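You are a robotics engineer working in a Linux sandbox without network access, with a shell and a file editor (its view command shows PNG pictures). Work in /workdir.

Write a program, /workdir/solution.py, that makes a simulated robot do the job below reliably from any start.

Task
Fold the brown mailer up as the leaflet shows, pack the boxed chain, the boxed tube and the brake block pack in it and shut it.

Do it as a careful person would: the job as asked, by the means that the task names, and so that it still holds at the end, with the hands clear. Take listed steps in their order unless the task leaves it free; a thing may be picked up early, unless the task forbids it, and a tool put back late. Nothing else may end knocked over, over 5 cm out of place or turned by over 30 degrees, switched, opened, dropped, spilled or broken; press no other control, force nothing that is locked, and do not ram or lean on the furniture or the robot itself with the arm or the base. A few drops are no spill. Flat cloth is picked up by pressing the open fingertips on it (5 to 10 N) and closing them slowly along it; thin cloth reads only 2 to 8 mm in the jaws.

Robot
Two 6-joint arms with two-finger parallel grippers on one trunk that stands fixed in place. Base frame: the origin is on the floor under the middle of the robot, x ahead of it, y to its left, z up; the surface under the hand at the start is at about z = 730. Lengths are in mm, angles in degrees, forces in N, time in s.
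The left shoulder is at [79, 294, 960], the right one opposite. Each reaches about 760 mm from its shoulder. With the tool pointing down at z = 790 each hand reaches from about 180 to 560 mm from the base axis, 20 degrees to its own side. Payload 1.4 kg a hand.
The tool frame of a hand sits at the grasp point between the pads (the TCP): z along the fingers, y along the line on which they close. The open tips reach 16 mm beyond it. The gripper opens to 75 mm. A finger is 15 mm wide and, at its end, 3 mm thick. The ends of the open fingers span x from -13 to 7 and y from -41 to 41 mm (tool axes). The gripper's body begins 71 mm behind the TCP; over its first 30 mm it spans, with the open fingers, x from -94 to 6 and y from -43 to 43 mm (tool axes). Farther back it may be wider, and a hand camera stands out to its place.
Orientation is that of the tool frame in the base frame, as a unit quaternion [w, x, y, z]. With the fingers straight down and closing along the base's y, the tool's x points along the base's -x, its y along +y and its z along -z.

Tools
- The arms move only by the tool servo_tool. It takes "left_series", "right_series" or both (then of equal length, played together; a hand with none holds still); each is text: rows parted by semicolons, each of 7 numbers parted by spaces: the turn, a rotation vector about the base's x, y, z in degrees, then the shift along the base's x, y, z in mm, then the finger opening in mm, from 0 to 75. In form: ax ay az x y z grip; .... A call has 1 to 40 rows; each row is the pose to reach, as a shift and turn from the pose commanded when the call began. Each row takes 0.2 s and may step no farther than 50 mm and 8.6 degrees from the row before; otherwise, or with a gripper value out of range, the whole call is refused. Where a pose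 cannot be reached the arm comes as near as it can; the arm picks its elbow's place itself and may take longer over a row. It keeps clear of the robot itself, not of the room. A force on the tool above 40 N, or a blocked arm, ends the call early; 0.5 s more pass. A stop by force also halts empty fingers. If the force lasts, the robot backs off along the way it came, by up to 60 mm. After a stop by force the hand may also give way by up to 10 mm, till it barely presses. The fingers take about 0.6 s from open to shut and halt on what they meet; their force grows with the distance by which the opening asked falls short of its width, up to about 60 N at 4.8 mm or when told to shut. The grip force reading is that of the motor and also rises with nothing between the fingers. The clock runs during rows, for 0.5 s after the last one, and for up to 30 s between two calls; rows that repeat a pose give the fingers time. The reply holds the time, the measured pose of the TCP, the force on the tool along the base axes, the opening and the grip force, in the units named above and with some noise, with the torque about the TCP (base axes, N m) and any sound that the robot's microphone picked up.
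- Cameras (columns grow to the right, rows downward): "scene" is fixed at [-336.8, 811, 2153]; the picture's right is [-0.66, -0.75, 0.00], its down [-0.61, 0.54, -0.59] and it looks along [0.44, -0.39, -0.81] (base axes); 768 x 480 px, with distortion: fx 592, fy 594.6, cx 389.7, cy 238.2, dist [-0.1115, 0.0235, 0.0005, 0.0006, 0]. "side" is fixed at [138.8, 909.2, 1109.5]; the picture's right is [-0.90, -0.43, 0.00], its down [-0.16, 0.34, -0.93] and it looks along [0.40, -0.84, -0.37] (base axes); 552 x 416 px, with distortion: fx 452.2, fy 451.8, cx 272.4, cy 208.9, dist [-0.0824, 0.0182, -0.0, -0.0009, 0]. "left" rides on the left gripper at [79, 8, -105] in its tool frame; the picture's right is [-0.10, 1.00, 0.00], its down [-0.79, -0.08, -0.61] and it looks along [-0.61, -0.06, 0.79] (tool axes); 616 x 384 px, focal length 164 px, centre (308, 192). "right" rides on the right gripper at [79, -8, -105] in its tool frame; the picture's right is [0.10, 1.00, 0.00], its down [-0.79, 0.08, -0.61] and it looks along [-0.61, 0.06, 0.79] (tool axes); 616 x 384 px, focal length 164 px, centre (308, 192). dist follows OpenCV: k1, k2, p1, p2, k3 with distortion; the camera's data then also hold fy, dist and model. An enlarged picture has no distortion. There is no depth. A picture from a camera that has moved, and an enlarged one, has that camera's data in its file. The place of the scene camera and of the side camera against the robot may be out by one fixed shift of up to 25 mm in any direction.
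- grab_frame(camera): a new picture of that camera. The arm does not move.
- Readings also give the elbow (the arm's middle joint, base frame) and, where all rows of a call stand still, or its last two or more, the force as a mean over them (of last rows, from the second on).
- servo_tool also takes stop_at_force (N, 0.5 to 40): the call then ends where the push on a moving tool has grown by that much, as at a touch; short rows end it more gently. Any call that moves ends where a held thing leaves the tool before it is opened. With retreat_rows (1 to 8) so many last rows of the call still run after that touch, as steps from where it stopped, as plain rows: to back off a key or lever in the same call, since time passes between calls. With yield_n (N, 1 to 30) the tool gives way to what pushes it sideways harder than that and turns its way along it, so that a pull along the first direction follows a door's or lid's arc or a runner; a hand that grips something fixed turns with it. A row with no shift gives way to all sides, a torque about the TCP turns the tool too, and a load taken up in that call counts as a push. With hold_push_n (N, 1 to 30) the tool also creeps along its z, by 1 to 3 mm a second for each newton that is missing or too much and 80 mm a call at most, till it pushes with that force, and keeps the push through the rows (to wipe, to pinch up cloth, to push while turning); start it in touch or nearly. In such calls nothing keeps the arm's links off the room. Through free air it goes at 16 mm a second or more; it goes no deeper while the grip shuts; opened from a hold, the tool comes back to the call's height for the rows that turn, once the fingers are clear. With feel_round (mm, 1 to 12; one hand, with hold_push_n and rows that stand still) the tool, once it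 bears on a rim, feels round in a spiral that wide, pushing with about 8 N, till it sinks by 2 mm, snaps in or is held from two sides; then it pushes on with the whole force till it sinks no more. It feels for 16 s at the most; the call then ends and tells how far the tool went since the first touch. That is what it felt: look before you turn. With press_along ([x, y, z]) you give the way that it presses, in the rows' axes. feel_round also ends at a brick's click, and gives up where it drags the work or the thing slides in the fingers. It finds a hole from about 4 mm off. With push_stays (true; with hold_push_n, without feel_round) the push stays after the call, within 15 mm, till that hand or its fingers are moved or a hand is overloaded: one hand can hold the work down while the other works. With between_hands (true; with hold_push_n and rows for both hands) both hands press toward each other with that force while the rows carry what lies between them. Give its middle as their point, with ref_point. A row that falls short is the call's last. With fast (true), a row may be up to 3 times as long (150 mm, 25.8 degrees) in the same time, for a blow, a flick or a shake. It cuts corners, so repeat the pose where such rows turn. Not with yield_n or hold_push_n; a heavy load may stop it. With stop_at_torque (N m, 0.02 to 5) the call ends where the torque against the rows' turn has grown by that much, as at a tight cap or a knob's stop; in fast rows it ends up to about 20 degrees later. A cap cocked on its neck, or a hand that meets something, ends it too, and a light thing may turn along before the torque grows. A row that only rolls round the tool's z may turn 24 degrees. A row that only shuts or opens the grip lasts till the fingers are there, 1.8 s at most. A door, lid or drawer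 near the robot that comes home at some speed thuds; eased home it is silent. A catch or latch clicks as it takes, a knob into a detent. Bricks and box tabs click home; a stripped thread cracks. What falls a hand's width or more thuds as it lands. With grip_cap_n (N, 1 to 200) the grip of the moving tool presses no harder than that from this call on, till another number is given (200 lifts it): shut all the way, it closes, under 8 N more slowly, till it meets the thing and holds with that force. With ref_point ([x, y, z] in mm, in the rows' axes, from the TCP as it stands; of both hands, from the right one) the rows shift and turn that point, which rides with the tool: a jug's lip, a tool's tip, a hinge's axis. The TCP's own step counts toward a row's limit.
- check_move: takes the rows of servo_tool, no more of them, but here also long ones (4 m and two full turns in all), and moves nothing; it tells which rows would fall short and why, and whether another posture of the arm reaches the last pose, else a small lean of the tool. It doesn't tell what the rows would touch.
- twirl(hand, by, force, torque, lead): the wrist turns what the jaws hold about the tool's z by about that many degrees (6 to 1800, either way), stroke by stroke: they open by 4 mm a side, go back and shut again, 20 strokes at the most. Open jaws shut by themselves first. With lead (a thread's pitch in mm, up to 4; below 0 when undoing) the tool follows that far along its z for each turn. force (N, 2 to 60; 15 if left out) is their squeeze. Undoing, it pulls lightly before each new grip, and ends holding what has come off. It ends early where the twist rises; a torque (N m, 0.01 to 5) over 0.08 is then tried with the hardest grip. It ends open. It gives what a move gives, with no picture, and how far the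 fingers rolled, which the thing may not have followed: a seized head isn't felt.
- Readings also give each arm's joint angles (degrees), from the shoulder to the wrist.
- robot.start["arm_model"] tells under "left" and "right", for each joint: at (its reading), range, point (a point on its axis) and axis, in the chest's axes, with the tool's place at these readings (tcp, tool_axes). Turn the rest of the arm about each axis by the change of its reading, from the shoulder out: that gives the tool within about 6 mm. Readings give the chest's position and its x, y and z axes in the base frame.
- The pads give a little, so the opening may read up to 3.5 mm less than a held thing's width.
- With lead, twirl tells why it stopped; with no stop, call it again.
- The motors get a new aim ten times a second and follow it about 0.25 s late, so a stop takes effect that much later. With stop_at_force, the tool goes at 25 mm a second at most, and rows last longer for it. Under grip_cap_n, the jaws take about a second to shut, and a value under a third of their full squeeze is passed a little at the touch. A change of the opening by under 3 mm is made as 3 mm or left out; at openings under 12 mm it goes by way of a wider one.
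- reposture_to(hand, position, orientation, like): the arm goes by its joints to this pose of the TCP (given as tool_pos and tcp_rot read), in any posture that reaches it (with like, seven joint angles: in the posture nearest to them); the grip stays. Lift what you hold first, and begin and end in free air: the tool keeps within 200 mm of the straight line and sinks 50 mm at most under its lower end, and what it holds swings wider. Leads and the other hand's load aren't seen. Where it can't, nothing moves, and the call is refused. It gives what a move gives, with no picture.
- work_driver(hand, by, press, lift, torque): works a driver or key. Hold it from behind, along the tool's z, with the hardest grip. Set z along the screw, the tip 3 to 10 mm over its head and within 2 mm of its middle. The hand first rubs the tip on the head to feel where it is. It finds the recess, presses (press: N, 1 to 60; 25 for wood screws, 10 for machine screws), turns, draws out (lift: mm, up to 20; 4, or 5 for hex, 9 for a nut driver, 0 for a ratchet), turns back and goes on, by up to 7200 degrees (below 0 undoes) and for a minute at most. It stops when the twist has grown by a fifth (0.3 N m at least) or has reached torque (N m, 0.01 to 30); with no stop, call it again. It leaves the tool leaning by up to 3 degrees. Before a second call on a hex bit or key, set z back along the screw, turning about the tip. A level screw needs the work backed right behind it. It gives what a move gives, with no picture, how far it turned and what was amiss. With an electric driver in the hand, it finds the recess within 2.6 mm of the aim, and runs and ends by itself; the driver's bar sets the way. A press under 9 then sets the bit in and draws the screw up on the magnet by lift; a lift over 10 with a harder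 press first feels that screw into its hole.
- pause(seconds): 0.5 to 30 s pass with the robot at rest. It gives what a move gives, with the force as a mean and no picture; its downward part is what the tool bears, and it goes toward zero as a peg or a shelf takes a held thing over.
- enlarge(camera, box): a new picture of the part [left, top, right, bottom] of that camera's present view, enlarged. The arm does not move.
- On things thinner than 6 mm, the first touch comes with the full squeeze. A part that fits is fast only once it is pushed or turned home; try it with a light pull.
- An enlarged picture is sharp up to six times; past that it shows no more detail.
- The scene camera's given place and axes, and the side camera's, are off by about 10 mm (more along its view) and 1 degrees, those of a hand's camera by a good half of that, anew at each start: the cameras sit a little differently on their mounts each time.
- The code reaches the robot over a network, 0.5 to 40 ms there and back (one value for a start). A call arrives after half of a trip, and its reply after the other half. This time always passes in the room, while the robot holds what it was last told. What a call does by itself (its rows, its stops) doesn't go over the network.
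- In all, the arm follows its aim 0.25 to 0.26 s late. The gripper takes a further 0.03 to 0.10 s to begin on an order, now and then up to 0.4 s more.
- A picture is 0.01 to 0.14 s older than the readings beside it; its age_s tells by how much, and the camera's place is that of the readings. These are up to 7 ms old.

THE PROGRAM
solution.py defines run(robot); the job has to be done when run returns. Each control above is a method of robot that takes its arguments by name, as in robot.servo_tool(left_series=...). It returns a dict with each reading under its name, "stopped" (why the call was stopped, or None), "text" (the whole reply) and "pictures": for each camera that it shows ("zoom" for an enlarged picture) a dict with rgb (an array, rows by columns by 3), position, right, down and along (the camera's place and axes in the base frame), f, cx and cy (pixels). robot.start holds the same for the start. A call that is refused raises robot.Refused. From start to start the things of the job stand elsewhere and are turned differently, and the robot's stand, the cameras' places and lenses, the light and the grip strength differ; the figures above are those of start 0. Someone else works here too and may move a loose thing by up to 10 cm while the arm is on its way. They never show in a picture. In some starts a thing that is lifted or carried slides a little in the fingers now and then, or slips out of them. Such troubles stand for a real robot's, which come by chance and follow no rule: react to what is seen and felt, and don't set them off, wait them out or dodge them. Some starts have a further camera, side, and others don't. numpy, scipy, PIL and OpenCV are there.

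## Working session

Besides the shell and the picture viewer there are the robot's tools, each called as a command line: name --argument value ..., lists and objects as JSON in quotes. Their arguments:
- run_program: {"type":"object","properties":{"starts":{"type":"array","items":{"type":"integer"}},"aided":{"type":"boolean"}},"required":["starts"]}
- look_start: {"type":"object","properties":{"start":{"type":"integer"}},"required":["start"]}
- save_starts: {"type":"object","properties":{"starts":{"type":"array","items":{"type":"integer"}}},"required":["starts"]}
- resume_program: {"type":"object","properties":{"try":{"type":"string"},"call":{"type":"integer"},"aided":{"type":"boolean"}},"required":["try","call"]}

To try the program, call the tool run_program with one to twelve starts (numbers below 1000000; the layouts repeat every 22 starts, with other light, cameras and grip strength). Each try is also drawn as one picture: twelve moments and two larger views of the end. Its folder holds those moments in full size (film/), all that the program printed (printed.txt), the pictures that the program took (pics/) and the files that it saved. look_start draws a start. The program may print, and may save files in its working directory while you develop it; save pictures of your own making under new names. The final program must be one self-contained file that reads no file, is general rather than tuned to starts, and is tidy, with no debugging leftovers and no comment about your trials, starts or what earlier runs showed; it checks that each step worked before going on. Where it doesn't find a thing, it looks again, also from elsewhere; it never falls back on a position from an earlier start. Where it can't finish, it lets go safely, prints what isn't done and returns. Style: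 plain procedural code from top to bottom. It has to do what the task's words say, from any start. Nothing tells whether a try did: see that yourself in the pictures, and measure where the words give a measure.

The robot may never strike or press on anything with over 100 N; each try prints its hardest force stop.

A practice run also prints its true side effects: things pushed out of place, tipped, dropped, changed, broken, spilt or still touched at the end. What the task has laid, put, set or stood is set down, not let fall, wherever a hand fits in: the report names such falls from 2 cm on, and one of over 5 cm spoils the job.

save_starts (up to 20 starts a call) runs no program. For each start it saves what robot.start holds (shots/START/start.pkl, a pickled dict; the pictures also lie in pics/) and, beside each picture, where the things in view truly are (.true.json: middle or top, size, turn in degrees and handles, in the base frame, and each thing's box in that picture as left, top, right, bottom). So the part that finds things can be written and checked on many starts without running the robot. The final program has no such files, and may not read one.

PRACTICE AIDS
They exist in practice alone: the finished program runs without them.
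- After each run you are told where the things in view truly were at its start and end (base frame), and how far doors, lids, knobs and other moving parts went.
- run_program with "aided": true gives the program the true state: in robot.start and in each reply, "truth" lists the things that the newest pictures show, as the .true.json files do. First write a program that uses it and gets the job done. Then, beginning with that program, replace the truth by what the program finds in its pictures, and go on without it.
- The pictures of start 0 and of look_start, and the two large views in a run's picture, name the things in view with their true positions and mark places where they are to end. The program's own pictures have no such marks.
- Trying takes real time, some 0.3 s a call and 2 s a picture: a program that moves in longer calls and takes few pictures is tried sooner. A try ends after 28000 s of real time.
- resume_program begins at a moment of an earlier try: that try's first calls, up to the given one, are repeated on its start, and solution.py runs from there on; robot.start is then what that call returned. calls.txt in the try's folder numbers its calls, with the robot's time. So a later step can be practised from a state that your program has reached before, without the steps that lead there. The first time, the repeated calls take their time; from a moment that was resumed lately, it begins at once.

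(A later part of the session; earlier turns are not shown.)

```bash
cd /workdir && cat src/a_base.py src/b_arm.py && cat tools/bw.py tools/ed.py
```

```text
"""Fold the mailer up, pack the three cartons in it and shut it.

The hands' cameras fit a model of the blank to their pictures, which gives its place, its folds and the arms' errors.
Folded card springs back, so each flap is held folded too far, and looked at, till it rests at the angle it needs.
"""
import contextlib
import re
from itertools import product

import numpy as np
import cv2
from scipy.ndimage import gaussian_filter1d, minimum_filter
from scipy.optimize import least_squares
from scipy.spatial.transform import Rotation

LEFT, RIGHT = HANDS = ("left", "right")
SIGN = {LEFT: -1, RIGHT: 1}
TABLE = 730.0
TIP = np.array([0.0, 0.0, 16.0])
UP = np.array([0.0, 0.0, 1.0])
DOWN = np.diag([-1.0, 1.0, -1.0])
S = {}  # the robot, each arm's readings, and all that has been found in pictures


def vec(*a):
    return np.array(a, float)


def unit(a):
    return np.asarray(a, float) / np.linalg.norm(a)


def turn(axis, degrees):
    return Rotation.from_rotvec(unit(axis) * np.radians(degrees)).as_matrix()


def rotvec(R):
    return np.degrees(Rotation.from_matrix(R).as_rotvec())


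def from_rotvec(degrees):
    return Rotation.from_rotvec(np.radians(degrees)).as_matrix()


def frame(p, R=np.eye(3)):
    T = np.eye(4)
    T[:3, :3], T[:3, 3] = R, p
    return T


def inv(T):
    return frame(-T[:3, :3].T @ T[:3, 3], T[:3, :3].T)


def apply(T, points):
    return np.asarray(points, float) @ T[:3, :3].T + T[:3, 3]


def axes(z, x):
    """Tool axes with the fingers along z and the camera's side toward x."""
    z = unit(z)
    y = unit(np.cross(z, x))
    return np.column_stack([np.cross(y, z), y, z])


def between(A, B, s):
    R = from_rotvec(s * rotvec(B[:3, :3] @ A[:3, :3].T)) @ A[:3, :3]
    return frame(A[:3, 3] + s * (B[:3, 3] - A[:3, 3]), R)


def sin(degrees):
    return np.sin(np.radians(degrees))


def cos(degrees):
    return np.cos(np.radians(degrees))


def other(hand):
    return RIGHT if hand == LEFT else LEFT


def need(done, what):
    if not done:
        raise RuntimeError(what)
# ---------------------------------------------------------------- the arms
# Every pose is that of the point between the fingertips. S["x"] holds all that is estimated from pictures:
# each arm's errors (6 joints, 6 of the camera's mount, 3 of its foot), the mailer's place, its folds,
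# and the play of the arm at the newest picture.
PART = {LEFT: slice(0, 15), RIGHT: slice(15, 30), "box": slice(30, 33), "folds": slice(33, 49), "play": slice(49, 55)}
STIFFNESS = np.array([300.0, 300.0, 300.0, 12.0, 11.0, 10.0])
SQUARE = np.array([0.0, 0.0, 90.0, 90.0, 90.0, 0.0])
BULGES = np.array([(x, s * y, z, 1.0) for s in (-1, 1) for x, y, z in (  # of the camera, the wrist and the gripper
    (105, 30, -133), (-43, 35, -200), (-3, 64, -70), (-82, 64, -70), (6, 43, -117), (-94, 43, -117))])
WRIST_LAG = np.array([0.0, 0.0, 0.0, 0.13, 0.13, 0.13])


def arm_chain(model, chest):
    keep = [0, 1, 3, 4, 5, 6]
    chain = {key: np.array(model[key], float)[keep] for key in ("at", "range", "point", "axis")}
    chain["point"] = chain["point"] + chest
    R = Rotation.from_matrix(np.array(model["tool_axes"], float).T).as_matrix()
    chain["tip"] = frame(np.array(model["tcp"]) + chest, R) @ frame(TIP)
    chain["twist"] = [frame(p) @ np.pad(np.cross(np.eye(3), unit(a)), (0, 1)) @ frame(-p)
                      for p, a in zip(chain["point"], chain["axis"])]
    tip, points, directions = forward(chain, SQUARE)
    chain["knots"] = [*points[:4], vec(*points[5, :2], points[4, 2])]
    chain["wrist"] = apply(inv(tip), chain["knots"][4])
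    chain["sense"] = np.sign(directions.sum(1))
    return chain


def forward(chain, q):
    """The fingertips' pose at joint angles q, or an array of them, with each joint's point and axis."""
    T, points, directions = np.eye(4), [], []
    angles = np.moveaxis(np.radians(q - chain["at"]), -1, 0)[..., None, None]
    for K, point, axis, a in zip(chain["twist"], chain["point"], chain["axis"], angles):
        T = T @ (np.eye(4) + np.sin(a) * K + (1 - np.cos(a)) * (K @ K))
        points.append(T[..., :3, :3] @ point + T[..., :3, 3])
        directions.append(T[..., :3, :3] @ axis)
    return T @ chain["tip"], np.array(points), np.array(directions)


def inverse(chain, T):
    """Joint angles for a pose, or an array of poses, and how far each lies out of the arm's stretch (mm)."""
    foot, shoulder, elbow, knuckle, wrist = chain["knots"]
    upper, lower = np.linalg.norm(elbow - shoulder), np.linalg.norm(knuckle - elbow)
    x, z = T[..., :3, 0], T[..., :3, 2]
    centre = T[..., :3, 3] + T[..., :3, :3] @ chain["wrist"] - foot
    swing = np.arctan2(centre[..., 1], centre[..., 0])

    def split(v):
        """A vector's part in the arm's plane, as a complex number, and its part across."""
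        flat = (v[..., 0] + 1j * v[..., 1]) * np.exp(-1j * swing)
        return flat.real + 1j * v[..., 2], flat.imag

    (z_in, z_across), (x_in, x_across) = split(z), split(x)
    way = np.exp(1j * np.angle(z_in))
    span = split(centre)[0] - complex(*(shoulder - foot)[::2]) - (knuckle - wrist)[2] * way
    length = np.clip(np.abs(span), 30, upper + lower - 0.01)
    first = np.angle(span) + np.arccos((upper ** 2 + length ** 2 - lower ** 2) / (2 * upper * length))
    second = np.angle((span - upper * np.exp(1j * first)) / complex(*(knuckle - elbow)[::2]))
    x_in = x_in / way
    roll = np.arctan2(x_in.real * z_across - x_across * np.abs(z_in), -x_in.imag)
    turns = [swing, np.pi / 2 - first, first - np.pi / 2 - second, second - np.angle(1j * way),
             np.arcsin(z_across.clip(-1, 1)), roll]
    return SQUARE + chain["sense"] * np.degrees(np.stack(turns, -1)), np.abs(np.abs(span) - length)


def real(hand, q, x=None):
    """Where the fingertips truly are when the motors read q."""
    error = (S["x"] if x is None else x)[PART[hand]]
    return frame(error[12:]) @ forward(S[hand]["chain"], q + error[:6])[0]


def off_stand(T):
    """How far the hand keeps from the robot's own stand in a pose, or an array of poses."""
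    x, y, z, _ = np.moveaxis(np.asarray(T) @ BULGES.T, -2, 0)
    return np.minimum(np.maximum(x - 167, z - 868), np.maximum(np.hypot(x - 60, abs(y) - 300) - 75, z - 1030)).min(-1)


def motors(hand, T):
    """Motor angles for true poses, and the room left to the joints' ends and the stand (below 0: out of reach)."""
    chain, error = S[hand]["chain"], S["x"][PART[hand]]
    q, short = inverse(chain, frame(-error[12:]) @ np.asarray(T))
    q = q - error[:6]
    low, high = chain["range"].T.copy()
    low[2], high[2] = 32, 162
    gap = np.minimum(off_stand(forward(chain, q)[0]), off_stand(T) + 12)
    return q, np.minimum(np.minimum(q - low, high - q).min(-1) - short, gap)


def kept_off_stand(hand, T):
    """A pose shifted away from the stand if it is too near, truly or by the motors' readings."""
    gap = min(off_stand(forward(S[hand]["chain"], motors(hand, T)[0])[0]), off_stand(T) + 12)
    return frame(np.clip(4 - gap, 0, 30) * vec(1, 0, 1)) @ T


def pushing(hand, T, force, at=(0, 0, 0)):
    """The pose to aim at so that the soft joints leave the hand at T, exerting this force at a point of it."""
    q, _ = motors(hand, T)
    tip, points, directions = forward(S[hand]["chain"], q + S["x"][PART[hand]][:6])
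    torque = np.cross(directions, apply(tip, at) - points) @ force / 1000
    return real(hand, q + np.degrees(torque / STIFFNESS))


def note(reply):
    """Keep the newest readings; tells why the call ended early, if it did."""
    why = reply.get("stopped") or next((reply[key] for key in reply if "out of reach" in key), None)
    for hand in HANDS:
        if hand + "_tool_pos" in reply:
            w, x, y, z = reply[hand + "_tcp_rot"]
            told = frame(reply[hand + "_tool_pos"], Rotation.from_quat([x, y, z, w]).as_matrix()) @ frame(TIP)
            arm = S[hand]
            arm["joints"] = inverse(arm["chain"], told)[0]
            arm["force"] = np.array(reply[hand + "_force"], float)
            arm["squeeze"] = reply[hand + "_grasp_force"]
            arm["width"] = reply[hand + "_width"]
            if why:
                arm["sent"] = arm["joints"]
    S["clicks"] += str(reply.get("heard")).count("click")
    return why


def pose(hand):
    return real(hand, S[hand]["joints"])


def aim(hand):
    return real(hand, S[hand]["sent"])


def begin(robot):
    arm = [2.5] * 6 + [5.0] * 3 + [0.5] * 3 + [5.0, 5.0, 3.0]
    S.clear()
    S.update(robot=robot, clicks=0, x=np.zeros(55), doubt=np.diag(np.r_[arm, arm, np.zeros(25)] ** 2))
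    for hand in HANDS:
        S[hand] = {"chain": arm_chain(robot.start["arm_model"][hand], np.array(robot.start["chest position"]))}
    note(robot.start)
    for hand in HANDS:
        S[hand].update(sent=S[hand]["joints"], grip=S[hand]["width"], seen=False, holding=False, load=())


def send(hand, joints, grips, options):
    """Send an arm through these joint angles and openings in one call; tells why that ended early, if it did."""
    arm = S[hand]
    start = forward(arm["chain"], arm["sent"])[0] @ frame(-TIP)
    path, lines = [arm["sent"], *joints], [np.zeros(7)]
    for i, grip in enumerate(grips):
        lead = WRIST_LAG * (path[i + 2] - path[i]) / 0.4 if i + 2 < len(path) else 0
        tcp = forward(arm["chain"], path[i + 1] + lead)[0] @ frame(-TIP)
        lines.append([*rotvec(tcp[:3, :3] @ start[:3, :3].T), *(tcp[:3, 3] - start[:3, 3]), np.clip(grip, 0, 75)])
    series = {hand + "_series": ";".join(" ".join(f"{n:.3f}" for n in line) for line in lines[1:])}
    if (np.linalg.norm(np.diff(lines, axis=0)[:, :6].reshape(-1, 2, 3), axis=2) > [8.4, 49]).any():
        series["fast"] = True
    try:
        reply, partner = S["robot"].servo_tool(**series, **options), aim(other(hand))
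    except S["robot"].Refused as refusal:
        raise RuntimeError(str(refusal)) from refusal
    arm.update(sent=path[-1], grip=lines[-1][6])
    why = note(reply)
    if why and S[other(hand)]["holding"] and not arm["holding"]:  # a stop takes the push off both hands
        move(other(hand), [partner], rest=1)
    return why


def play(hand, rows, jolts=2, **options):
    """Play rows of (pose, opening), going on after a jolt on the other hand or where pushed card leaves the fingers."""
    poses, grips = zip(*rows)
    (joints, room), done = motors(hand, poses), 0
    if room.min() < min(motors(hand, aim(hand))[1], 0) - 2:
        raise RuntimeError(f"the {hand} hand does not reach {poses[room.argmin()][:3, 3].round()}")
    while done < len(rows):
        why = send(hand, joints[done:done + 40], grips[done:done + 40], options) or ""
        row = re.search(r"row (\d+)", why)
        done = min(done + (int(row[1]) if row else 40), len(rows))
        if jolts and f"({other(hand)} hand): the force" in why:
            gently_back = rows_through(hand, [poses[done - 1]], 40, grips[done - 1])
            return play(hand, gently_back + rows[done:], jolts - 1, **options)
        need(not why or "left the tool" in why and not S[hand]["holding"], why)


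def rows_through(hand, poses, speed, grip):
    rows, A = [], aim(hand)
    for B in poses:
        way = np.linalg.norm(B[:3, 3] - A[:3, 3]) / (0.2 * speed)
        swing = np.linalg.norm(rotvec(B[:3, :3] @ A[:3, :3].T)) / np.clip(speed / 15, 2.0, 6.0)
        joints = np.abs(np.diff(motors(hand, [A, B])[0], axis=0)).max() / max(speed / 12, 4.0)
        n = max(1, int(np.ceil(max(way, swing, joints) - 1e-6)))
        rows += [(between(A, B, (i + 1) / n), grip) for i in range(n)]
        A = B
    return rows


def move(hand, poses, speed=150, grip=None, rest=0, **options):
    """Go through the poses in straight lines, and stay for some rows."""
    grip = S[hand]["grip"] if grip is None else grip
    end = poses[-1] if poses else aim(hand)
    play(hand, rows_through(hand, poses, speed, grip) + [(end, grip)] * rest, **options)


def wait(seconds):
    note(S["robot"].pause(seconds=seconds))


def place(hand, poses, **options):
    """Move, and make up for what the joints' friction leaves of the way."""
    move(hand, poses, rest=3, **options)
    if S[hand]["force"][2] < 14:
        move(hand, [poses[-1] @ inv(pose(hand)) @ aim(hand)], rest=1)


def lift_off(hand, T, height):
    """Joint angles from a pose to a height above the table: straight up as far as that goes, then by the shoulder."""
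    q, room = motors(hand, [frame(z * UP) @ T for z in np.linspace(0, max(TABLE + height - T[2, 3], 0), 8)])
    knots = list(q[:max(1, np.argmin(np.r_[room > 1, False]))])
    while real(hand, knots[-1])[2, 3] < TABLE + height - 1 and len(knots) < 40:
        knots.append(knots[-1] - [0, 2, 0, 0, 0, 0])
    return knots


def travel(hand, T, height=100, grip=None, rest=0, tries=3):
    """Go to a pose by the joints, crossing at this height above the table or as much higher as the mailer needs."""
    grip = S[hand]["grip"] if grip is None else grip
    for height in np.arange(height, 300, 20):
        up, down = lift_off(hand, aim(hand), height), lift_off(hand, T, height)
        if clearance([real(hand, q) for q in np.linspace(up[-1], down[-1], 24)], grip, S[hand]["load"]) > 12:
            break
    knots = np.array(up + down[::-1])
    way = np.r_[0, np.cumsum(np.abs(np.diff(knots, axis=0) / [5, 5, 7, 9, 10, 14]).max(1))]
    steps = np.linspace(0, way[-1], int(way[-1]) + 3)[1:]
    path = np.column_stack([np.interp(steps, way, column) for column in knots.T])
    poses = [kept_off_stand(hand, real(hand, q)) for q in path[:-1]]
    grips = np.where(steps < way[len(up) - 1], max(grip, S[hand]["grip"]), grip)  # no closing till it is clear
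    try:
        play(hand, list(zip(poses, grips)) + [(T, grip)] * (1 + rest))
    except RuntimeError as trouble:
        need(tries > 1 and "robot's body" in str(trouble), trouble)
        move(hand, [frame([25, 0, 20]) @ pose(hand)])
        travel(hand, T, min(height + 30, 280), grip, rest, tries - 1)


def park(hand):
    s = -SIGN[hand]
    T = frame([290, s * 420, TABLE + 200], turn(UP, s * 25) @ DOWN)
    if np.linalg.norm((aim(hand) - T)[:3, 3]) > 40:
        travel(hand, T, 190)


def in_reach(hand, poses):
    """The poses up to the first that is out of reach."""
    return poses[:np.argmin(np.r_[motors(hand, poses)[1] > 3, False])]


def drawn_back(hand, T, back):
    """A pose drawn back along the fingers, as far as the arm allows."""
    poses = [T @ frame([0, 0, -k]) for k in np.linspace(0, back, 7)]
    return poses[np.argmin(np.r_[motors(hand, poses[1:])[1] > 0.5, False])]


def roomiest(hand, choices, poses, plenty=25):
    """The choice whose poses stay in reach the longest, and leave the joints the most room."""
    def room(path):
        return len(in_reach(hand, path)), min(motors(hand, in_reach(hand, path) or path)[1].min(), plenty)

    return max(choices, key=lambda choice: room(poses(choice)))


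def holds(hand, load=()):
    """Note that a hand has taken hold of something, and at what height."""
    S[hand].update(holding=pose(hand)[2, 3], load=load)


def holds_nothing(hand):
    S[hand].update(holding=False, load=())


def back_off(hand):
    """Set down what the hand holds, let go of it and draw the hand back."""
    lifted = S[hand]["holding"] and pose(hand)[2, 3] - S[hand]["holding"]
    holds_nothing(hand)
    if lifted > 12 and S[hand]["width"] > 1:
        with contextlib.suppress(RuntimeError):
            move(hand, [frame(-lifted * UP) @ pose(hand)], 25, stop_at_force=10)
    T, wider = pose(hand), min(S[hand]["width"] + 18, 75)
    for goal, grip in ((T, S[hand]["grip"]), (T, wider), (drawn_back(hand, T, 50), wider)):
        with contextlib.suppress(RuntimeError):
            move(hand, [goal], 60, grip, 1, grip_cap_n=200)


def went_well(hand, step):
    """Do a step; where it fails, let go and draw the hand back."""
    try:
        step()
    except RuntimeError as trouble:
        print(f"setback: {trouble}")
        back_off(hand)
        return False
    return True


def insist(step, recover, tries=3):
    """Do a step; where it fails, recover and try again."""
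    for _ in range(tries - 1):
        try:
            return step()
        except RuntimeError as trouble:
            print(f"setback: {trouble}")
            recover()
    return step()
exec(open('/workdir/tools/lib.py').read())
import re
for d in sorted(glob.glob('/workdir/runs/'+sys.argv[1])):
    out=[]
    for n in re.findall(r'\[(\d+) \d+s\] fit glance r',open(d+'/log.txt').read()):
        L_=pickle.load(open(f'{d}/look{int(n):04d}.pkl','rb'))
        load(d.split('/')[-1].replace('start','')+':'+n)
        if fold('lid')==0 or abs(L_['x'][33]-86)>.01: continue
        p=dict(L_['p'],rgb=cv2.imdecode(L_['p']['rgb'],1)); a=fold('back wall'); expect('lid',-1,4)
        scan_fold(p,'back wall',36,94); out.append(f"{n}: fit {a:.0f} scan {fold('back wall'):.0f} true {L_['truth']['back wall']['now']:.0f}")
    print(d.split('start')[-1],*out,sep=' | ')
import re
def sub(f,a,b,n=1):
    p='/workdir/src/'+f+'.py'; s=open(p).read(); assert s.count(a)>=1,(f,a); assert n!=1 or s.count(a)==1,('many',a); open(p,'w').write(s.replace(a,b))
def put(f,txt,after=None):
    """replace (or add) top-level functions"""
    p='/workdir/src/'+f+'.py'; s=open(p).read().rstrip('\n')+'\n\n\n'
    for body in re.split(r'\n\n\n(?=def )',txt.strip('\n')):
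        name=re.match(r'def (\w+)',body)[1]; m=re.search(rf'^def {name}\(.*?\n\n\n',s,re.S|re.M)
        if m: s=s[:m.start()]+body+'\n\n\n'+s[m.end():]
        elif after: m=re.search(rf'^def {after}\(.*?\n\n\n',s,re.S|re.M); s=s[:m.end()]+body+'\n\n\n'+s[m.end():]
        else: s+=body+'\n\n\n'
        after=name
    open(p,'w').write(s.rstrip('\n')+'\n')
def drop(f,*names):
    p='/workdir/src/'+f+'.py'; s=open(p).read().rstrip('\n')+'\n\n\n'
    for name in names:
        s,n=re.subn(rf'^def {name}\(.*?\n\n\n','',s,count=1,flags=re.S|re.M); assert n,name
    open(p,'w').write(s.rstrip('\n')+'\n')
```

```bash
cd /workdir && cat src/c_blank.py src/d_see.py
```

```text
# ---------------------------------------------------------------- the mailer's shape
# Flat coordinates: u along its length, v toward the lid, and the card's middle at height 0.
HALF_CARD = 1.5


def cut_pattern():
    """Each panel's parent, a point on its crease, the way it leads from there, and its outline."""
    def both(half):
        return half + [(-u, v) for u, v in half[::-1]]
    panels = {
        "base": (None, (0, 0), (0, 1), both([(98.3, -59), (98.3, 59)])),
        "front wall": ("base", (0, -59), (0, -1), both([(95, -59), (95, -120.5)])),
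        "back wall": ("base", (0, 59), (0, 1), both([(95, 59), (95, 120)])),
        "lid": ("back wall", (0, 120), (0, 1), both([(87.4, 120), (87.4, 234.3)])),
        "tuck flap": ("lid", (0, 234.3), (0, 1), both([(82.3, 234.3), (82.3, 268), (75.5, 282), (62, 288.5)]))}
    ear = [(95, 62), (146.5, 62), (150, 65.5), (150, 102), (126, 116), (95, 118)]
    wing = [(87.4, 122.5), (97, 124), (108, 131), (120, 143.5), (139, 172), (139, 210), (87.4, 227)]
    for side, s in (("left", -1), ("right", 1)):
        for name, parent, crease, outline in (
                ("front ear", "front wall", 95, [(u, -v) for u, v in ear]),
                ("back ear", "back wall", 95, ear),
                ("outer wall", "base", 98.3, [(98.3, -60), (159.3, -60.5), (159.3, 60.5), (98.3, 60)]),
                ("wall top", side + " outer wall", 159.3, [(159.3, -56), (166, -56), (166, 56), (159.3, 56)]),
                ("inner wall", side + " wall top", 166, [(166, -56), (225.3, -53.5), (225.3, 53.5), (166, 56)]),
                ("lid wing", "lid", 87.4, wing)):
            panels[f"{side} {name}"] = (parent, (s * crease, 0), (s, 0), [(s * u, v) for u, v in outline])
    return {name: (parent, vec(*point, 0), vec(*way, 0), np.array(outline, float))
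            for name, (parent, point, way, outline) in panels.items()}


PANELS = cut_pattern()
FOLDS = list(PANELS)[1:]
EDGE, FLUTES, CREASE, SLOT = range(4)


def blank_lines():
    """Short pieces of every cut edge, row of flutes, crease and slot: panel, kind, both ends and the way outward."""
    lines = []

    def add(panel, kind, a, b, out, heights=(HALF_CARD, -HALF_CARD)):
        count = max(1, round(np.linalg.norm(b - a) / 28))
        for i in range(count):
            for z in heights:
                ends = [vec(*(a + (b - a) * (i + s) / count), z) for s in (0.08, 0.92)]
                lines.append((panel, kind, ends, vec(*out[:2], 0)))

    for i, (name, (_, _, way, outline)) in enumerate(PANELS.items()):
        for a, b in zip(outline, np.roll(outline, -1, 0)):
            creases = [other for other, (above, p, w, _) in PANELS.items() if above and name in (other, above)
                       and abs((a - p[:2]) @ w[:2]) + abs((b - p[:2]) @ w[:2]) < 0.1]
            out = unit([b[1] - a[1], a[0] - b[0]])
            if name in creases:
                add(i, CREASE, a, b, way)
            elif not creases and np.linalg.norm(b - a) > 14:
                out *= np.sign(out @ (a - outline.mean(0)))
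                add(i, EDGE, a, b, out)
                add(i, FLUTES, a, b, out, (0.2, -0.2) if abs(out[1]) > 0.75 else ())
    for u in (-92, 92):
        for v in (-31, 31):
            add(0, SLOT, vec(u, v - 11), vec(u, v + 11), vec(1, 0), [HALF_CARD])
            for end in (-12.5, 12.5):
                add(0, EDGE, vec(u - 1.5, v + end), vec(u + 1.5, v + end), vec(0, -np.sign(end)), [HALF_CARD])
    return [np.array(column) for column in zip(*lines)]


LINE_PANEL, LINE_KIND, LINE_ENDS, LINE_OUT = blank_lines()


def on_table(x, y, yaw):
    return frame([x, y, TABLE], turn(UP, yaw))


def box_frame(x=None):
    """The middle of the mailer's base."""
    return on_table(*(S["x"] if x is None else x)[PART["box"]])


def fold(name):
    return S["x"][PART["folds"]][FOLDS.index(name)]


def hinge(name, degrees):
    _, point, way, _ = PANELS[name]
    return frame(point, turn(np.cross(way, UP), degrees)) @ frame(-point)


def panel_frames(x=None):
    """For each panel, the transform that takes its flat coordinates to where it is."""
    x = S["x"] if x is None else x
    frames = {"base": box_frame(x) @ frame(HALF_CARD * UP)}
    for name, degrees in zip(FOLDS, x[PART["folds"]]):
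        frames[name] = frames[PANELS[name][0]] @ hinge(name, degrees)
    return frames


def expect(what, value, spread):
    """Start the estimate of a fold, or of the mailer's place, afresh; with no value, from where it was."""
    where = np.arange(55)[PART[what]] if what in PART else [PART["folds"].start + FOLDS.index(what)]
    if value is not None:
        S["x"][where] = value
    S["doubt"][where, :] = 0
    S["doubt"][:, where] = 0
    S["doubt"][where, where] = np.square(spread)


def loosen(what, spread):
    """Allow for a change in the last three estimates of this part: the mailer's place, or that of an arm's foot."""
    where = np.arange(55)[PART[what]][-3:]
    S["doubt"][where, where] += np.square(spread)


def expect_moved(shift, spread):
    B = shift @ box_frame()
    expect("box", [*B[:2, 3], rotvec(B[:3, :3])[2]], spread)


def hidden(points, eye, frames):
    """Which of the points lie behind a panel, seen from the eye."""
    behind = np.zeros(len(points), bool)
    for name, F in frames.items():
        outline, local, source = PANELS[name][3], apply(inv(F), points), apply(inv(F), eye)
        crosses = local[:, 2] * source[2] < 0
        share = local[:, 2:] / np.where(crosses, local[:, 2] - source[2], 1)[:, None]
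        hit = (local + share * (source - local))[:, None, :2] - outline
        side = np.roll(outline, -1, 0) - outline
        area = side[:, 0] * hit[..., 1] - side[:, 1] * hit[..., 0]
        behind |= crosses & ((area > 0).all(1) | (area < 0).all(1))
    return behind


def hand_points(width):
    """Points on the fingers, the gripper's body and its camera."""
    points = [(x, y, -z) for x in (63, 95) for y in (-22, 22) for z in (105, 137)]
    for z, back, thick in ((0, -7, 3), (12, -17, 5), (25, -28, 8), (45, -47, 15), (68, -92, 25), (87, -94, 25)):
        half = max(width / 2 + thick, 43 * (z > 60))
        points += [(x, y, -z) for x in np.linspace(6, back, 2 - back // 25) for y in (-half, half)]
    return np.array(points + [(x, y, -117) for x in (6, -44, -94) for y in (-43, 43)])


def clearance(poses, width, load=()):
    """How near the hand, with the points of its load, comes to the mailer in these poses."""
    body = np.array([*hand_points(width), *load])
    points, least = np.vstack([apply(T, body) for T in poses]), 99.0
    for name, F in panel_frames().items():
        local, outline = apply(inv(F), points), PANELS[name][3]
        beyond = np.maximum(np.maximum(outline.min(0) - local[:, :2], local[:, :2] - outline.max(0)), 0)
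        least = min(least, np.sqrt((beyond ** 2).sum(1) + local[:, 2] ** 2).min())
    return least
# ---------------------------------------------------------------- seeing with the hands' cameras
WIDE = [98, 0, 518, 262]
APEX = vec(6.0, 2.0, 0.0)


def told_camera(picture):
    R = np.column_stack([picture["right"], picture["down"], picture["along"]])
    return frame(picture["position"], Rotation.from_matrix(R).as_matrix())


def photo(hand, box=WIDE):
    picture = dict(S["robot"].enlarge(camera=hand, box=box)["pictures"]["zoom"])
    q = S[hand]["joints"]
    picture.update(hand=hand, joints=q, width=S[hand]["width"],
                   mount=inv(forward(S[hand]["chain"], q)[0]) @ told_camera(picture))
    return picture


def mount(picture, x):
    error = x[PART[picture["hand"]]]
    return frame(error[6:9]) @ picture["mount"] @ frame(0, from_rotvec(error[9:12]))


def camera(picture, x=None):
    x = S["x"] if x is None else x
    slack = x[PART["play"]]
    return real(picture["hand"], picture["joints"], x) @ frame(slack[:3], from_rotvec(slack[3:])) @ mount(picture, x)


def project(picture, C, points):
    local = apply(inv(C), points)
    return picture["f"] * local[..., :2] / np.maximum(local[..., 2:], 1.0) + [picture["cx"] - 0.5, picture["cy"] - 0.5]


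def sample(image, pixels):
    grid = pixels.astype(np.float32).reshape(-1, pixels.shape[-2], 2)
    values = cv2.remap(image, grid[..., 0], grid[..., 1], cv2.INTER_LINEAR, borderValue=[np.nan] * 4)
    return values.reshape(pixels.shape[:-1] + image.shape[2:])


def root(doubt):
    """Columns that span the doubt, each one standard deviation long."""
    size, ways = np.linalg.eigh(doubt)
    return ways[:, size > 1e-6] * np.sqrt(size[size > 1e-6])


def see_fingertips(hand):
    """Learn how the camera sits on its mount from where the open fingers' ends show."""
    picture = photo(hand, [231, 125, 385, 221])
    red, _, blue = cv2.split(cv2.GaussianBlur(picture["rgb"].astype(np.float32), (0, 0), 0.8))
    grey = cv2.blur(red - blue, (3, 3)) < 0.62 * np.median((red - blue)[:200])
    dark = (grey & (red < (np.percentile(red[-60:], 10) + np.median(red[:200])) / 2)).astype(np.uint8)
    labels = cv2.connectedComponents(cv2.morphologyEx(dark, cv2.MORPH_OPEN, np.ones((7, 7))))[1]
    tips = np.array([(APEX + [0, picture["width"] / 2, 0]) * [1, s, 1] for s in (-1, 1)])
    expected = project(picture, mount(picture, S["x"]), tips)
    across = unit(expected[1] - expected[0])
    seen = []
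    for corner in (labels[-50:, :110], labels[-50:, -110:]):
        if not corner.any():
            return False
        pixels = np.argwhere(labels == np.bincount(corner[corner > 0]).argmax())[:, ::-1]
        height = pixels @ [across[1], -across[0]]
        end = pixels[height > height.max() - 5].mean(0)
        seen.append(end + 2.5 * vec(across[1], -across[0]))
    L = root(S["doubt"])
    fit = least_squares(lambda z: np.r_[(project(picture, mount(picture, S["x"] + L @ z), tips) - seen).ravel(), z],
                        np.zeros(L.shape[1]))
    if fit.cost > 12:
        return False
    S.update(x=S["x"] + L @ fit.x, doubt=L @ np.linalg.inv(fit.jac.T @ fit.jac) @ L.T)
    return True


def brown_parts(picture):
    """Where a picture shows card or wood."""
    r, g, b = np.moveaxis(cv2.blur(np.log(picture["rgb"].astype(np.float32) + 4), (3, 3)), 2, 0)
    brown = (r - b > 0.2) & (r - b < 1.15) & (r - g > 0.02) & (r - g < 0.55)
    if brown.any():
        brown &= (g > np.median(g[brown]) - 0.95) & (g - b > 0.55 * np.percentile((g - b)[brown], 75))
    return brown | (r > 5.53) & (g - b > 0.08) & (g - b < 0.5)


def finger_shadow(picture, x):
    """Where the hand's own fingers stand in its picture."""
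    covered = np.zeros(picture["rgb"].shape[:2], np.uint8)
    for s in (-1, 1):
        corners = [(px, s * (picture["width"] / 2 + py), pz) for pz, back, thick in ((2, -8, 5), (-45, -47, 17))
                   for px in (7, back) for py in (-1.5, thick)]
        pixels = project(picture, mount(picture, x), np.array(corners))
        cv2.fillConvexPoly(covered, cv2.convexHull(pixels.round().astype(np.int32)), 1)
    return covered > 0


def card_image(picture):
    """Brightness and redness, as logarithms; blank where a wide patch is neither card nor wood."""
    logs = np.log(picture["rgb"].astype(np.float32) + 4)
    foreign = cv2.morphologyEx((~brown_parts(picture)).astype(np.uint8), cv2.MORPH_OPEN, np.ones((9, 9)))
    image = np.dstack([logs[..., 1], 3 * cv2.blur(logs[..., 0] - logs[..., 1], (3, 3))])
    image[(cv2.erode(foreign, np.ones((11, 11))) > 0) | finger_shadow(picture, S["x"])] = np.nan
    return image


def line_points(x, flat):
    F = np.array(list(panel_frames(x).values()))[LINE_PANEL]
    return np.einsum("nij,n...j->n...i", F[:, :3, :3], flat) + F[:, None, :3, 3]


def line_middles(picture, x):
    return project(picture, camera(picture, x), line_points(x, LINE_ENDS).mean(1))


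def card_sides(x, eye):
    """For the lines on the mailer's outline, as the eye sees it, the side on which the card lies; 0 for the rest."""
    ends, frames = line_points(x, LINE_ENDS) - eye, panel_frames(x)
    aside = np.cross(ends[:, 1], ends[:, 0])
    aside *= 6 / np.linalg.norm(aside, axis=1, keepdims=True)
    return sum(s * hidden(eye + 9 * (ends.mean(1) + s * aside), eye, frames) for s in (1, -1))


def line_peaks(picture, image, x, reach, wanted):
    """For each line in view, the likeliest places across it (pixels from where x has it) and how clear they are."""
    C, middle = camera(picture, x), LINE_ENDS.mean(1, keepdims=True)
    points = line_points(x, np.concatenate([LINE_ENDS, middle, middle + LINE_OUT[:, None]], 1))
    pixels = project(picture, C, points)
    along = pixels[:, 1] - pixels[:, 0]
    length = np.linalg.norm(along, axis=1)
    normal = along[:, ::-1] * [1, -1] / np.maximum(length, 1e-6)[:, None]
    depth = apply(inv(C), points[:, 2])[:, 2]
    bent = np.abs(np.r_[0, x[PART["folds"]]])[LINE_PANEL] > 25
    band = (LINE_KIND == SLOT) | (LINE_KIND == CREASE) & ~bent
    scale = np.where(band, np.abs(((pixels[:, 3] - pixels[:, 2]) * normal).sum(1)), picture["f"] / np.maximum(depth, 1))
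    covered = hidden(points[:, :2].reshape(-1, 3), C[:3, 3], panel_frames(x)).reshape(-1, 2).any(1)
    sight = C[:3, 3] - points[:, 2]
    face = ((points[:, 3] - points[:, 2]) * sight).sum(1) / np.linalg.norm(sight, axis=1)
    unclear = band & (np.abs(middle[:, 0, 0]) > 150) | (LINE_KIND == FLUTES) & ((face * scale < 0.9) | (length < 18))
    use = np.flatnonzero(wanted & ~covered & ~unclear & (depth > 40) & (scale > 0.3) & (length > 2)
                         & ~np.isnan(sample(image, pixels[:, :3])).any((1, 2)))
    if not len(use):
        return None
    band, scale = band[use], scale[use]
    step = np.where(band, 0.6 * scale, 0.6)
    offsets = step[:, None] * np.arange(-reach - 10, reach + 11)
    grid = (pixels[use, 0, None, None] + np.linspace(0, 1, 16)[:, None, None] * along[use, None, None]
            + offsets[:, None, :, None] * normal[use, None, None])
    strips = sample(image, grid)
    profile = strips.mean(1)
    stripes = gaussian_filter1d(np.median(np.abs(strips[:, 2:] - strips[:, :-2])[..., 0], 1), 2, 1, truncate=2.5)
    shade = profile[..., 0] - np.ma.masked_invalid(profile[..., 0]).mean(1, keepdims=True).filled(0)
    ridge = gaussian_filter1d(shade, 3.5, 1, order=2, truncate=3.5)
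    edge = np.linalg.norm(gaussian_filter1d(profile, 1.3, 1, order=1, truncate=3), axis=-1)
    side = card_sides(x, C[:3, 3])[use, None]
    lighter, redder = side * np.moveaxis(gaussian_filter1d(profile, 6, 1, order=1, truncate=2), -1, 0)
    edge *= np.where((side == 0) | (lighter > 0.015), 1, np.nan_to_num(redder / 0.002, nan=1).clip(0.01, 1))
    kind = LINE_KIND[use, None]
    response = np.nan_to_num(np.select([kind == FLUTES, kind == SLOT, band[:, None]],
                                       [stripes / 0.1, ridge / 0.0048, ridge / 0.0012], edge / 0.012))
    before, here, after = response[:, :-2], response[:, 1:-1], response[:, 2:]
    peaks = np.where((here > before) & (here >= after) & (here > 0) & (before * after != 0), here, 0)
    places = offsets[:, 1:-1] + step[:, None] * 0.5 * (before - after) / np.minimum(before - 2 * here + after, -1e-6)
    best = np.argsort(-peaks, 1)[:, :6]
    clear = np.take_along_axis(peaks, best, 1) ** 3
    noise = np.hypot(0.4, scale * np.where((LINE_KIND[use] == CREASE) & ~band, 1.3, 0.45))
    return use, normal[use], np.take_along_axis(places, best, 1).clip(-999, 999), clear / (1 + clear), noise


def best_match(A, z0, places, clear, noise, tries, blur):
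    """The parameters that put the most lines on peaks; lines move by A per unit of the parameters."""
    z = z0 + np.random.default_rng(0).normal(size=(tries, len(z0))) * np.linspace(0, 1.3, tries)[:, None]
    sway = np.linalg.norm(A, axis=1)
    for share in [*np.geomspace(blur, 0.02, 12), 0, 0, 0]:
        spread = np.hypot(noise, share * sway)
        miss = places - ((z - z0) @ A.T)[..., None]
        like = clear * np.exp(-0.5 * (miss / spread[:, None]) ** 2)
        total = like.sum(-1) + 1e-12
        weight = total / (total + 0.1) / spread ** 2
        goal = (like * places).sum(-1) / total + A @ z0
        normal = A.T * weight[:, None] @ A + np.eye(len(z0))
        z = np.linalg.solve(normal, ((weight * goal) @ A)[..., None])[..., 0]
    best = np.argmax(np.log(total + 0.1).sum(1) - 0.5 * (z ** 2).sum(1))
    return z[best], normal[best], total[best] / (total[best] + 0.1)


def line_sway(picture, x, L):
    """How far each line's middle moves in the picture for each column of L."""
    now = line_middles(picture, x)
    return np.stack([(line_middles(picture, x + 0.01 * column) - now) / 0.01 for column in L.T], -1)


def fit_lines(picture, image, x, doubt, wanted):
    """The estimates and their doubt, brought into line with a picture, and how well each line in view matched."""
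    L = root(doubt)
    z = np.zeros(L.shape[1])
    for reach, tries, blur in ((55, 120, 0.4), (20, 1, 0.1), (8, 1, 0.03)):
        found = line_peaks(picture, image, x + L @ z, reach, wanted)
        if found is None:
            return x, doubt, np.zeros(1)
        use, normal, places, clear, noise = found
        A = np.einsum("nik,ni->nk", line_sway(picture, x + L @ z, L)[use], normal)
        z, sure, matched = best_match(A, z, places, clear, noise, tries, blur)
    return x + L @ z, L @ np.linalg.inv(sure) @ L.T, matched


def outline_scores(picture, image, x, wanted, shifts, yaw, gap):
    """For each shift of the mailer, how plainly each piece of its outline parts the redder card from the wood."""
    C = camera(picture, x)
    outward = line_points(x, LINE_ENDS + LINE_OUT[:, None]) - line_points(x, LINE_ENDS)
    rims = (LINE_KIND == EDGE) & (outward[:, 0, 2] > 0.7)
    sides = card_sides(x, C[:3, 3]) * (LINE_ENDS[:, 0, 2] > 1) * (wanted & ~rims)
    ends = apply(box_frame(x) @ frame(0, turn(UP, yaw)) @ inv(box_frame(x)), line_points(x, LINE_ENDS)[sides != 0])
    pixels = project(picture, C, ends + np.reshape(shifts, (-1, 1, 1, 3)))
    scale = gap * sides[sides != 0] / np.linalg.norm(ends[:, 1] - ends[:, 0], axis=1)
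    inward = (pixels[:, :, 1] - pixels[:, :, 0])[..., ::-1] * [1, -1] * scale[:, None]
    smooth = cv2.blur(np.nan_to_num(image, nan=1e4), (5, 5))
    smooth[smooth > 9] = np.nan
    inner, outer = (sample(smooth, pixels.mean(2) + s * inward) for s in (1, -1))
    lighter, redder = np.moveaxis(inner - outer, -1, 0)
    shaded = (lighter > 0.12) & (redder < 0.04)  # wood in shade is as red as card
    return np.where(shaded, np.nan, np.tanh(redder / 0.05))


def search_mailer(picture, image, wanted, reach, swing):
    """Estimates and doubt that put the mailer's outline where the picture best shows it, within these bounds."""
    steps = np.arange(-reach, reach + 1, 12.0)
    shifts = np.array([(a, b, 0) for a in steps for b in steps if np.hypot(a, b) < reach + 8])
    yaws = np.arange(-swing, swing + 1, 5.0)
    scores = np.array([np.nansum(outline_scores(picture, image, S["x"], wanted, shifts, yaw, 13) - 0.3, 1)
                       for yaw in yaws])
    i, j = np.unravel_index(scores.argmax(), scores.shape)
    found, doubt = S["x"].copy(), S["doubt"].copy()
    found[PART["box"]] += [*shifts[j, :2], yaws[i]]
    ahead = apply(inv(camera(picture)), line_points(found, LINE_ENDS).mean(1))
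    use = ahead[:, 2] > 0.5 * np.linalg.norm(ahead, axis=1)
    x = S["x"]
    if S[picture["hand"]]["seen"] or not S[other(picture["hand"])]["seen"]:
        x = found
        doubt[PART["box"], PART["box"]] += np.diag([60.0, 60.0, 15.0]) ** 2
    L = root(doubt)
    goal = line_middles(picture, found)
    fit = least_squares(lambda z: np.r_[(line_middles(picture, x + L @ z) - goal)[use].ravel() / 70, z],
                        np.zeros(L.shape[1]), max_nfev=4)
    return x + L @ fit.x, L @ np.linalg.inv(fit.jac.T @ fit.jac) @ L.T


def merit(picture, image, x, wanted, matched):
    """Above 0 where enough lines match, and the outline runs between card and wood."""
    outline = outline_scores(picture, image, x, wanted, np.zeros(3), 0, 7)
    parted = (np.nansum(outline) + 2) / (np.isfinite(outline).sum() + 3)
    return min(matched.sum() / (len(matched) + 6) - 0.45, parted - 0.5)


def fit_mailer(picture, wanted=True, reach=108, swing=30):
    """Bring the estimates into line with a picture, searching wider if need be; tells whether they fit."""
    expect("play", 0, [0.8, 0.8, 0.6, 0.25, 0.25, 0.2])
    image, fits = card_image(picture), []
    for wide in (False, True):
        start = search_mailer(picture, image, wanted, reach, swing) if wide else (S["x"], S["doubt"])
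        x, doubt, matched = fit_lines(picture, image, *start, wanted)
        fits.append((merit(picture, image, x, wanted, matched) - 0.05 * wide, x, doubt))
        if fits[0][0] > 0.17 and S[picture["hand"]]["seen"]:
            break
    best, x, doubt = max(fits, key=lambda fit: fit[0])
    if best > 0:
        S.update(x=x, doubt=doubt)
        S[picture["hand"]]["seen"] = True
    return best > 0


def lines_of(names):
    """Which lines lie on these panels or on those that hang on them."""
    family = set(names)
    for name, (parent, *_) in PANELS.items():
        if parent in family:
            family.add(name)
    return np.array([name in family for name in PANELS])[LINE_PANEL]


def scan_fold(picture, name, low, high):
    """Try a fold at every angle between these, and expect it at the one that the picture bears out best."""
    image, x, wanted = card_image(picture), S["x"].copy(), lines_of([name])

    def score(angle):
        x[PART["folds"].start + FOLDS.index(name)] = angle
        found = line_peaks(picture, image, x, 8, wanted)
        if found is None:
            return 0
        use, _, places, clear, noise = found
        matched = (clear * np.exp(-0.5 * (places / (noise[:, None] + 1)) ** 2)).max(1)
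        return np.where(LINE_KIND[use] == FLUTES, 2 * matched - 1, matched - 0.3).sum()

    expect(name, max(np.arange(low, high + 1, 2.0), key=lambda angle: score(angle) - 0.01 * abs(angle - fold(name))), 3)
```

```bash
cd /workdir && grep -n "scan_fold\|glance(" src/*.py && cat src/z_dev.py | head -176
```

```text
src/d_see.py:277:def scan_fold(picture, name, low, high):
src/e_look.py:42:            scan_fold(picture, name, *bounds)
src/e_look.py:48:def glance(hand, T, grip):
src/g_walls.py:50:    glance(RIGHT, by_back_ear(RIGHT, fold("back wall"), 34, 43, tilt) @ frame([0, 0, -70]), 30)
src/g_walls.py:57:    glance(LEFT, over(-95, -18, 100, 24), 28)
src/g_walls.py:91:        glance(RIGHT, over(80, -30, 125, 28), 40)
src/g_walls.py:190:    glance(LEFT, over(-80, -30, 125, 22), 40)
src/i_lid.py:166:            scan_fold(picture, "lid", -3, 66)
src/i_lid.py:170:            scan_fold(picture, "tuck flap", 50, 85)


# ---------------------------------------------------------------- dev helpers
import pickle, time, traceback, sys, warnings
from PIL import Image
warnings.simplefilter('ignore')
np.set_printoptions(precision=1, suppress=True, linewidth=200)
DEV = dict(n=0, calls=[], truth={}, t0=time.time(), simt=0, base=0, said={}, merits=[], k=0, states={})
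L, R = HANDS
ab = lambda k: ''.join(w[0] for w in k.split()).upper() if k != 'lid' else 'LID'
I_ = lambda a: ','.join(str(round(x)) for x in a)
ncall = lambda: DEV['base'] + len(DEV['calls'])


def log(*a, file='log.txt'):
    for name in {file, 'trace.txt'}:
        with open(name, "a") as f: f.write(f"[{ncall()} {DEV['simt']:.0f}s] " + ' '.join(map(str, a)) + '\n')


def print(*a): log('PRINT', *a)


def remember():
    DEV['states'][ncall()] = pickle.dumps((ncall(), {k: v for k, v in S.items() if k not in ('robot', 'free')}))


def where():
    names = [f.name for f in traceback.extract_stack() if f.filename.endswith('solution.py')]
    return '>'.join([n for n in names if n not in ('run', 'main', 'call', 'where', 'play', 'send', 'inj_send', 'inj_release', 'move', '<lambda>', 'work_fold', 'went_well', 'insist', 'fit_mailer', 'wrapped', '<genexpr>')][-2:])


def st(t, h=L, file='log.txt'):
    M = box_frame(); T = inv(M) @ pose(h); now = angles().split(); old = DEV['said']; key = lambda a: a.split('=')[0] if '=' in a else 'M'
    new = [a for a in now if old.get(key(a)) != a]; old.update({key(a): a for a in now})
    log(t, h[0], '@' + I_(T[:3, 3]), 'z' + I_(np.degrees(np.arcsin(T[:2, 2]))), 'F' + I_(S[h]['force'] @ M[:3, :3]), f"w{S[h]['width']} g{S[h]['squeeze']:.0f}", *new, file=file)


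class Spy:
    def __init__(self, robot):
        self.r = robot; self.start = robot.start; self.Refused = robot.Refused
        self.keep("start", {}, robot.start); DEV['calls'].clear()
        DEV['cams'] = dict(robot.start.get('pictures', {}))
    def keep(self, name, kw, r):
        for t in r.get("truth", []): DEV["truth"][t["name"].replace("brown mailer ", "")] = dict(t, call=len(DEV['calls']) + 1)
        DEV['simt'] = r.get('time', DEV['simt'])
        DEV['last'] = r
        DEV["calls"].append((name, kw, {k: v for k, v in r.items() if k not in ("pictures", "text")}))
        if r.get('stopped'): log('STOPPED', where(), r['stopped'])
        for k in r:
            if not (k.startswith(('left_', 'right_', 'chest')) or 'joints allow' in k or k in ('stopped', 'text', 'time', 'truth', 'pictures', 'taken', 'arm_model', 'stops so far') or k.startswith('stopped in')) and name not in ('check_move', 'enlarge', 'start', 'grab_frame'): log('NOTE', k, r[k])
    def __getattr__(self, name):
        def call(**kw):
            remember()
            r = getattr(self.r, name)(**kw); self.keep(name, kw, r)
            if name in ('servo_tool', 'pause'):
                DEV['hand'] = R if 'right_series' in kw else L if 'left_series' in kw else DEV.get('hand', L)
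                c = S['clicks']; note(r); S['clicks'] = c; st(where(), DEV['hand'], 'trace.txt')
            return r
        return call


def dev_proj(p, X):
    d = np.array(X) - p['position']
    x = d @ p['right'] / (d @ p['along']); y = d @ p['down'] / (d @ p['along'])
    k = p.get('dist', [0] * 5); r2 = x * x + y * y; s = 1 + k[0] * r2 + k[1] * r2 * r2
    return np.array([p['cx'] + p['f'] * x * s, p['cy'] + p.get('fy', p['f']) * y * s]), d @ p['along']


def snap(name, X=(0, 0, 40), half=150, cam='side'):
    if cam not in DEV['cams']:
        DEV['cams'][cam] = S['robot'].grab_frame(camera=cam)['pictures'][cam]
    p = DEV['cams'][cam]; c, d = dev_proj(p, apply(box_frame(), X)); H, W = p['rgb'].shape[:2]
    h = min(half * p['f'] / d, H / 2 - 1); w = h * W / H
    c = np.clip(c, [w, h], [W - w, H - h])
    z = S['robot'].enlarge(camera=cam, box=[int(c[0] - w), int(c[1] - h), int(c[0] + w), int(c[1] + h)])
    Image.fromarray(z['pictures']['zoom']['rgb']).save(f"s{DEV['n']:02d}_{name}.png"); DEV['n'] += 1


def true_box():
    m = DEV['truth']['brown mailer']
    return frame([m['centre'][0], m['centre'][1], TABLE], turn(UP, m['yaw']))


def angles():
    n = len(DEV['calls']); m = DEV['truth'].get('brown mailer')
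    if not m: return ''
    return f"M{m['centre'][0]:.0f},{m['centre'][1]:.0f},{m['yaw']:.0f}{',t%d' % m['tilt'] if m.get('tilt') else ''}{'' if m['call']>=n else '?'} " + ' '.join(f"{ab(k)}={t['now']:.0f}" for k, t in sorted(DEV['truth'].items()) if 'now' in t and t['call'] >= n and (abs(t['now']) > 1.5 or ab(k) in DEV['said']))


def dev_merit(p, im, x, w, m, inner=merit):
    v = inner(p, im, x, w, m); DEV['merits'].append(f'{m.sum():.0f}/{len(m)}:{v:.2f}'); return v
merit = dev_merit


def dev_fit(p, *a, inner=fit_mailer):
    x0, d0 = S['x'].copy(), S['doubt'].copy(); DEV['merits'].clear(); ok = inner(p, *a); T = DEV['truth']; n = len(DEV['calls'])
    if not p.get('kept'):
        p['kept'] = 1; q = dict(p, rgb=cv2.imencode('.png', p['rgb'])[1])
        pickle.dump(dict(p=q, x=x0, doubt=d0, truth=T, chain=S[p['hand']]['chain'], call=n, args=a), open(f"look{ncall():04d}.pkl", 'wb'))
    m = T.get('brown mailer'); err = S['x'][30:33] - ([*m['centre'][:2], m['yaw']] if m else 0); err[2] = (err[2] + 180) % 360 - 180
    changed = [f"{ab(k)}={fold(k):.0f}" for k, v in zip(FOLDS, DEV.get('folds', np.zeros(16))) if abs(fold(k) - v) > 1.5]; DEV['folds'] = S['x'][33:49].copy()
    bad = [f"!{ab(k)}{fold(k):.0f}/{T[k]['now']:.0f}" for k in FOLDS if k in T and T[k]['call'] >= n - 1 and abs(T[k]['now'] - fold(k)) > 5]
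    log('fit', where().replace('>dev_fit', ''), p['hand'][0], 'ok' if ok else 'FAILED', *DEV['merits'], ('err' if m else 'at') + I_(err), *changed, *bad)
    return ok
fit_mailer = dev_fit


def mark(name):
    log('MARK', name, 'real', round(time.time() - DEV['t0']), angles())
    pickle.dump((ncall(), {k: v for k, v in S.items() if k != 'robot'}), open(f'mark_{name}.pkl', 'wb'))


def resume(robot):
    import base64, zlib
    n, state = pickle.loads(zlib.decompress(base64.b64decode(RESUME)))
    S.clear(); S.update(state); upgrade(); S['robot'] = robot; DEV['base'] = n; c = S['clicks']; note(robot.start); S['clicks'] = c


def overlay(picture, x=None):
    x = S['x'] if x is None else x
    im = picture['rgb'].astype(np.float32); im = np.clip(im * 150 / np.median(im[:200, :, 0]), 0, 255).astype(np.uint8)
    C = camera(picture, x); X = line_points(x, LINE_ENDS); hid = hidden(X.mean(1), C[:3, 3], panel_frames(x))
    for p in project(picture, C, X)[~hid]:
        if abs(p).max() > 3000: continue
        a, b = p[0] * .75 + p[1] * .25, p[0] * .25 + p[1] * .75
        cv2.line(im, tuple((a * 16).round().astype(int).tolist()), tuple((b * 16).round().astype(int).tolist()), (0, 255, 255), 1, cv2.LINE_AA, 4)
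    return im


def main(robot):
    resume(robot) if RESUME_AT else begin(robot)
    for name in STAGES.split(','):
        globals()[name](); mark(name)
        if name == 'survey':
            log('edge', S['edge'], S['x'][:15], S['x'][15:30]); Image.fromarray(np.clip(S['free'][::-1, ::-1] * 3, 0, 255).astype(np.uint8)).save('map.png')


def run(robot):
    spy = Spy(robot)
    try:
        main(spy)
    except Exception:
        log('FAIL ' + ' | '.join(l.strip() for l in traceback.format_exc().splitlines()[5:] if not set(l) <= set(' ~^') and 'File' not in l)[-400:])
    finally:
        pickle.dump(DEV['calls'], open('calls.pkl', 'wb'))
        remember(); pickle.dump((DEV['states'], S.get('free')), open('states.pkl', 'wb'))
        log('real time', round(time.time() - DEV['t0']))


def handsnap(hand, name, box=(231, 125, 385, 221)):
    Image.fromarray(photo(hand, list(box))['rgb'][::-1, ::-1]).save(f"s{DEV['n']:02d}_{name}.png"); DEV['n'] += 1


def dev_spot(p, name, inner=spot_carton):
    ok = inner(p, name); t = DEV['truth'].get(name); n = len(DEV['calls'])
    if 'robot' in S and hasattr(S['robot'], 'keep'):
        if not p.get('kept'):
            p['kept'] = 1; pickle.dump(dict(p=dict(p, rgb=cv2.imencode('.png', p['rgb'])[1]), x=S['x'], doubt=S['doubt'], truth=DEV['truth'], chain=S[R]['chain'], call=n), open(f"look{ncall():04d}.pkl", 'wb'))
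        txt = ''
        if ok:
            T = S[name][0]; txt = ('in' + I_(in_mailer(name).mean(0)[:2]) if inside(name) else 'at' + I_(T[:3, 3])) + (' SIDE' if S[name][1][2] > S[name][1][1] else '')
            if t and t['call'] >= n - 1:
                txt += ' err' + I_(corners(*S[name]).mean(0) - t['centre']) + f",{(rotvec(T[:3, :3])[2] - t['yaw'] + 90) % 180 - 90:.0f}"
                if inside(name): txt += ' true' + I_(apply(inv(true_box()), t['centre'])[:2])
        log('spot', name.split()[-1], txt if ok else 'FAILED')
    return ok
spot_carton = dev_spot


def after():
    park(L); wait(5); log('END', angles())


def upgrade():
    for h in HANDS:
        c = S[h]['chain']; c["twist"] = [frame(p) @ np.pad(np.cross(np.eye(3), unit(a)), (0, 1)) @ frame(-p) for p, a in zip(c["point"], c["axis"])]
```

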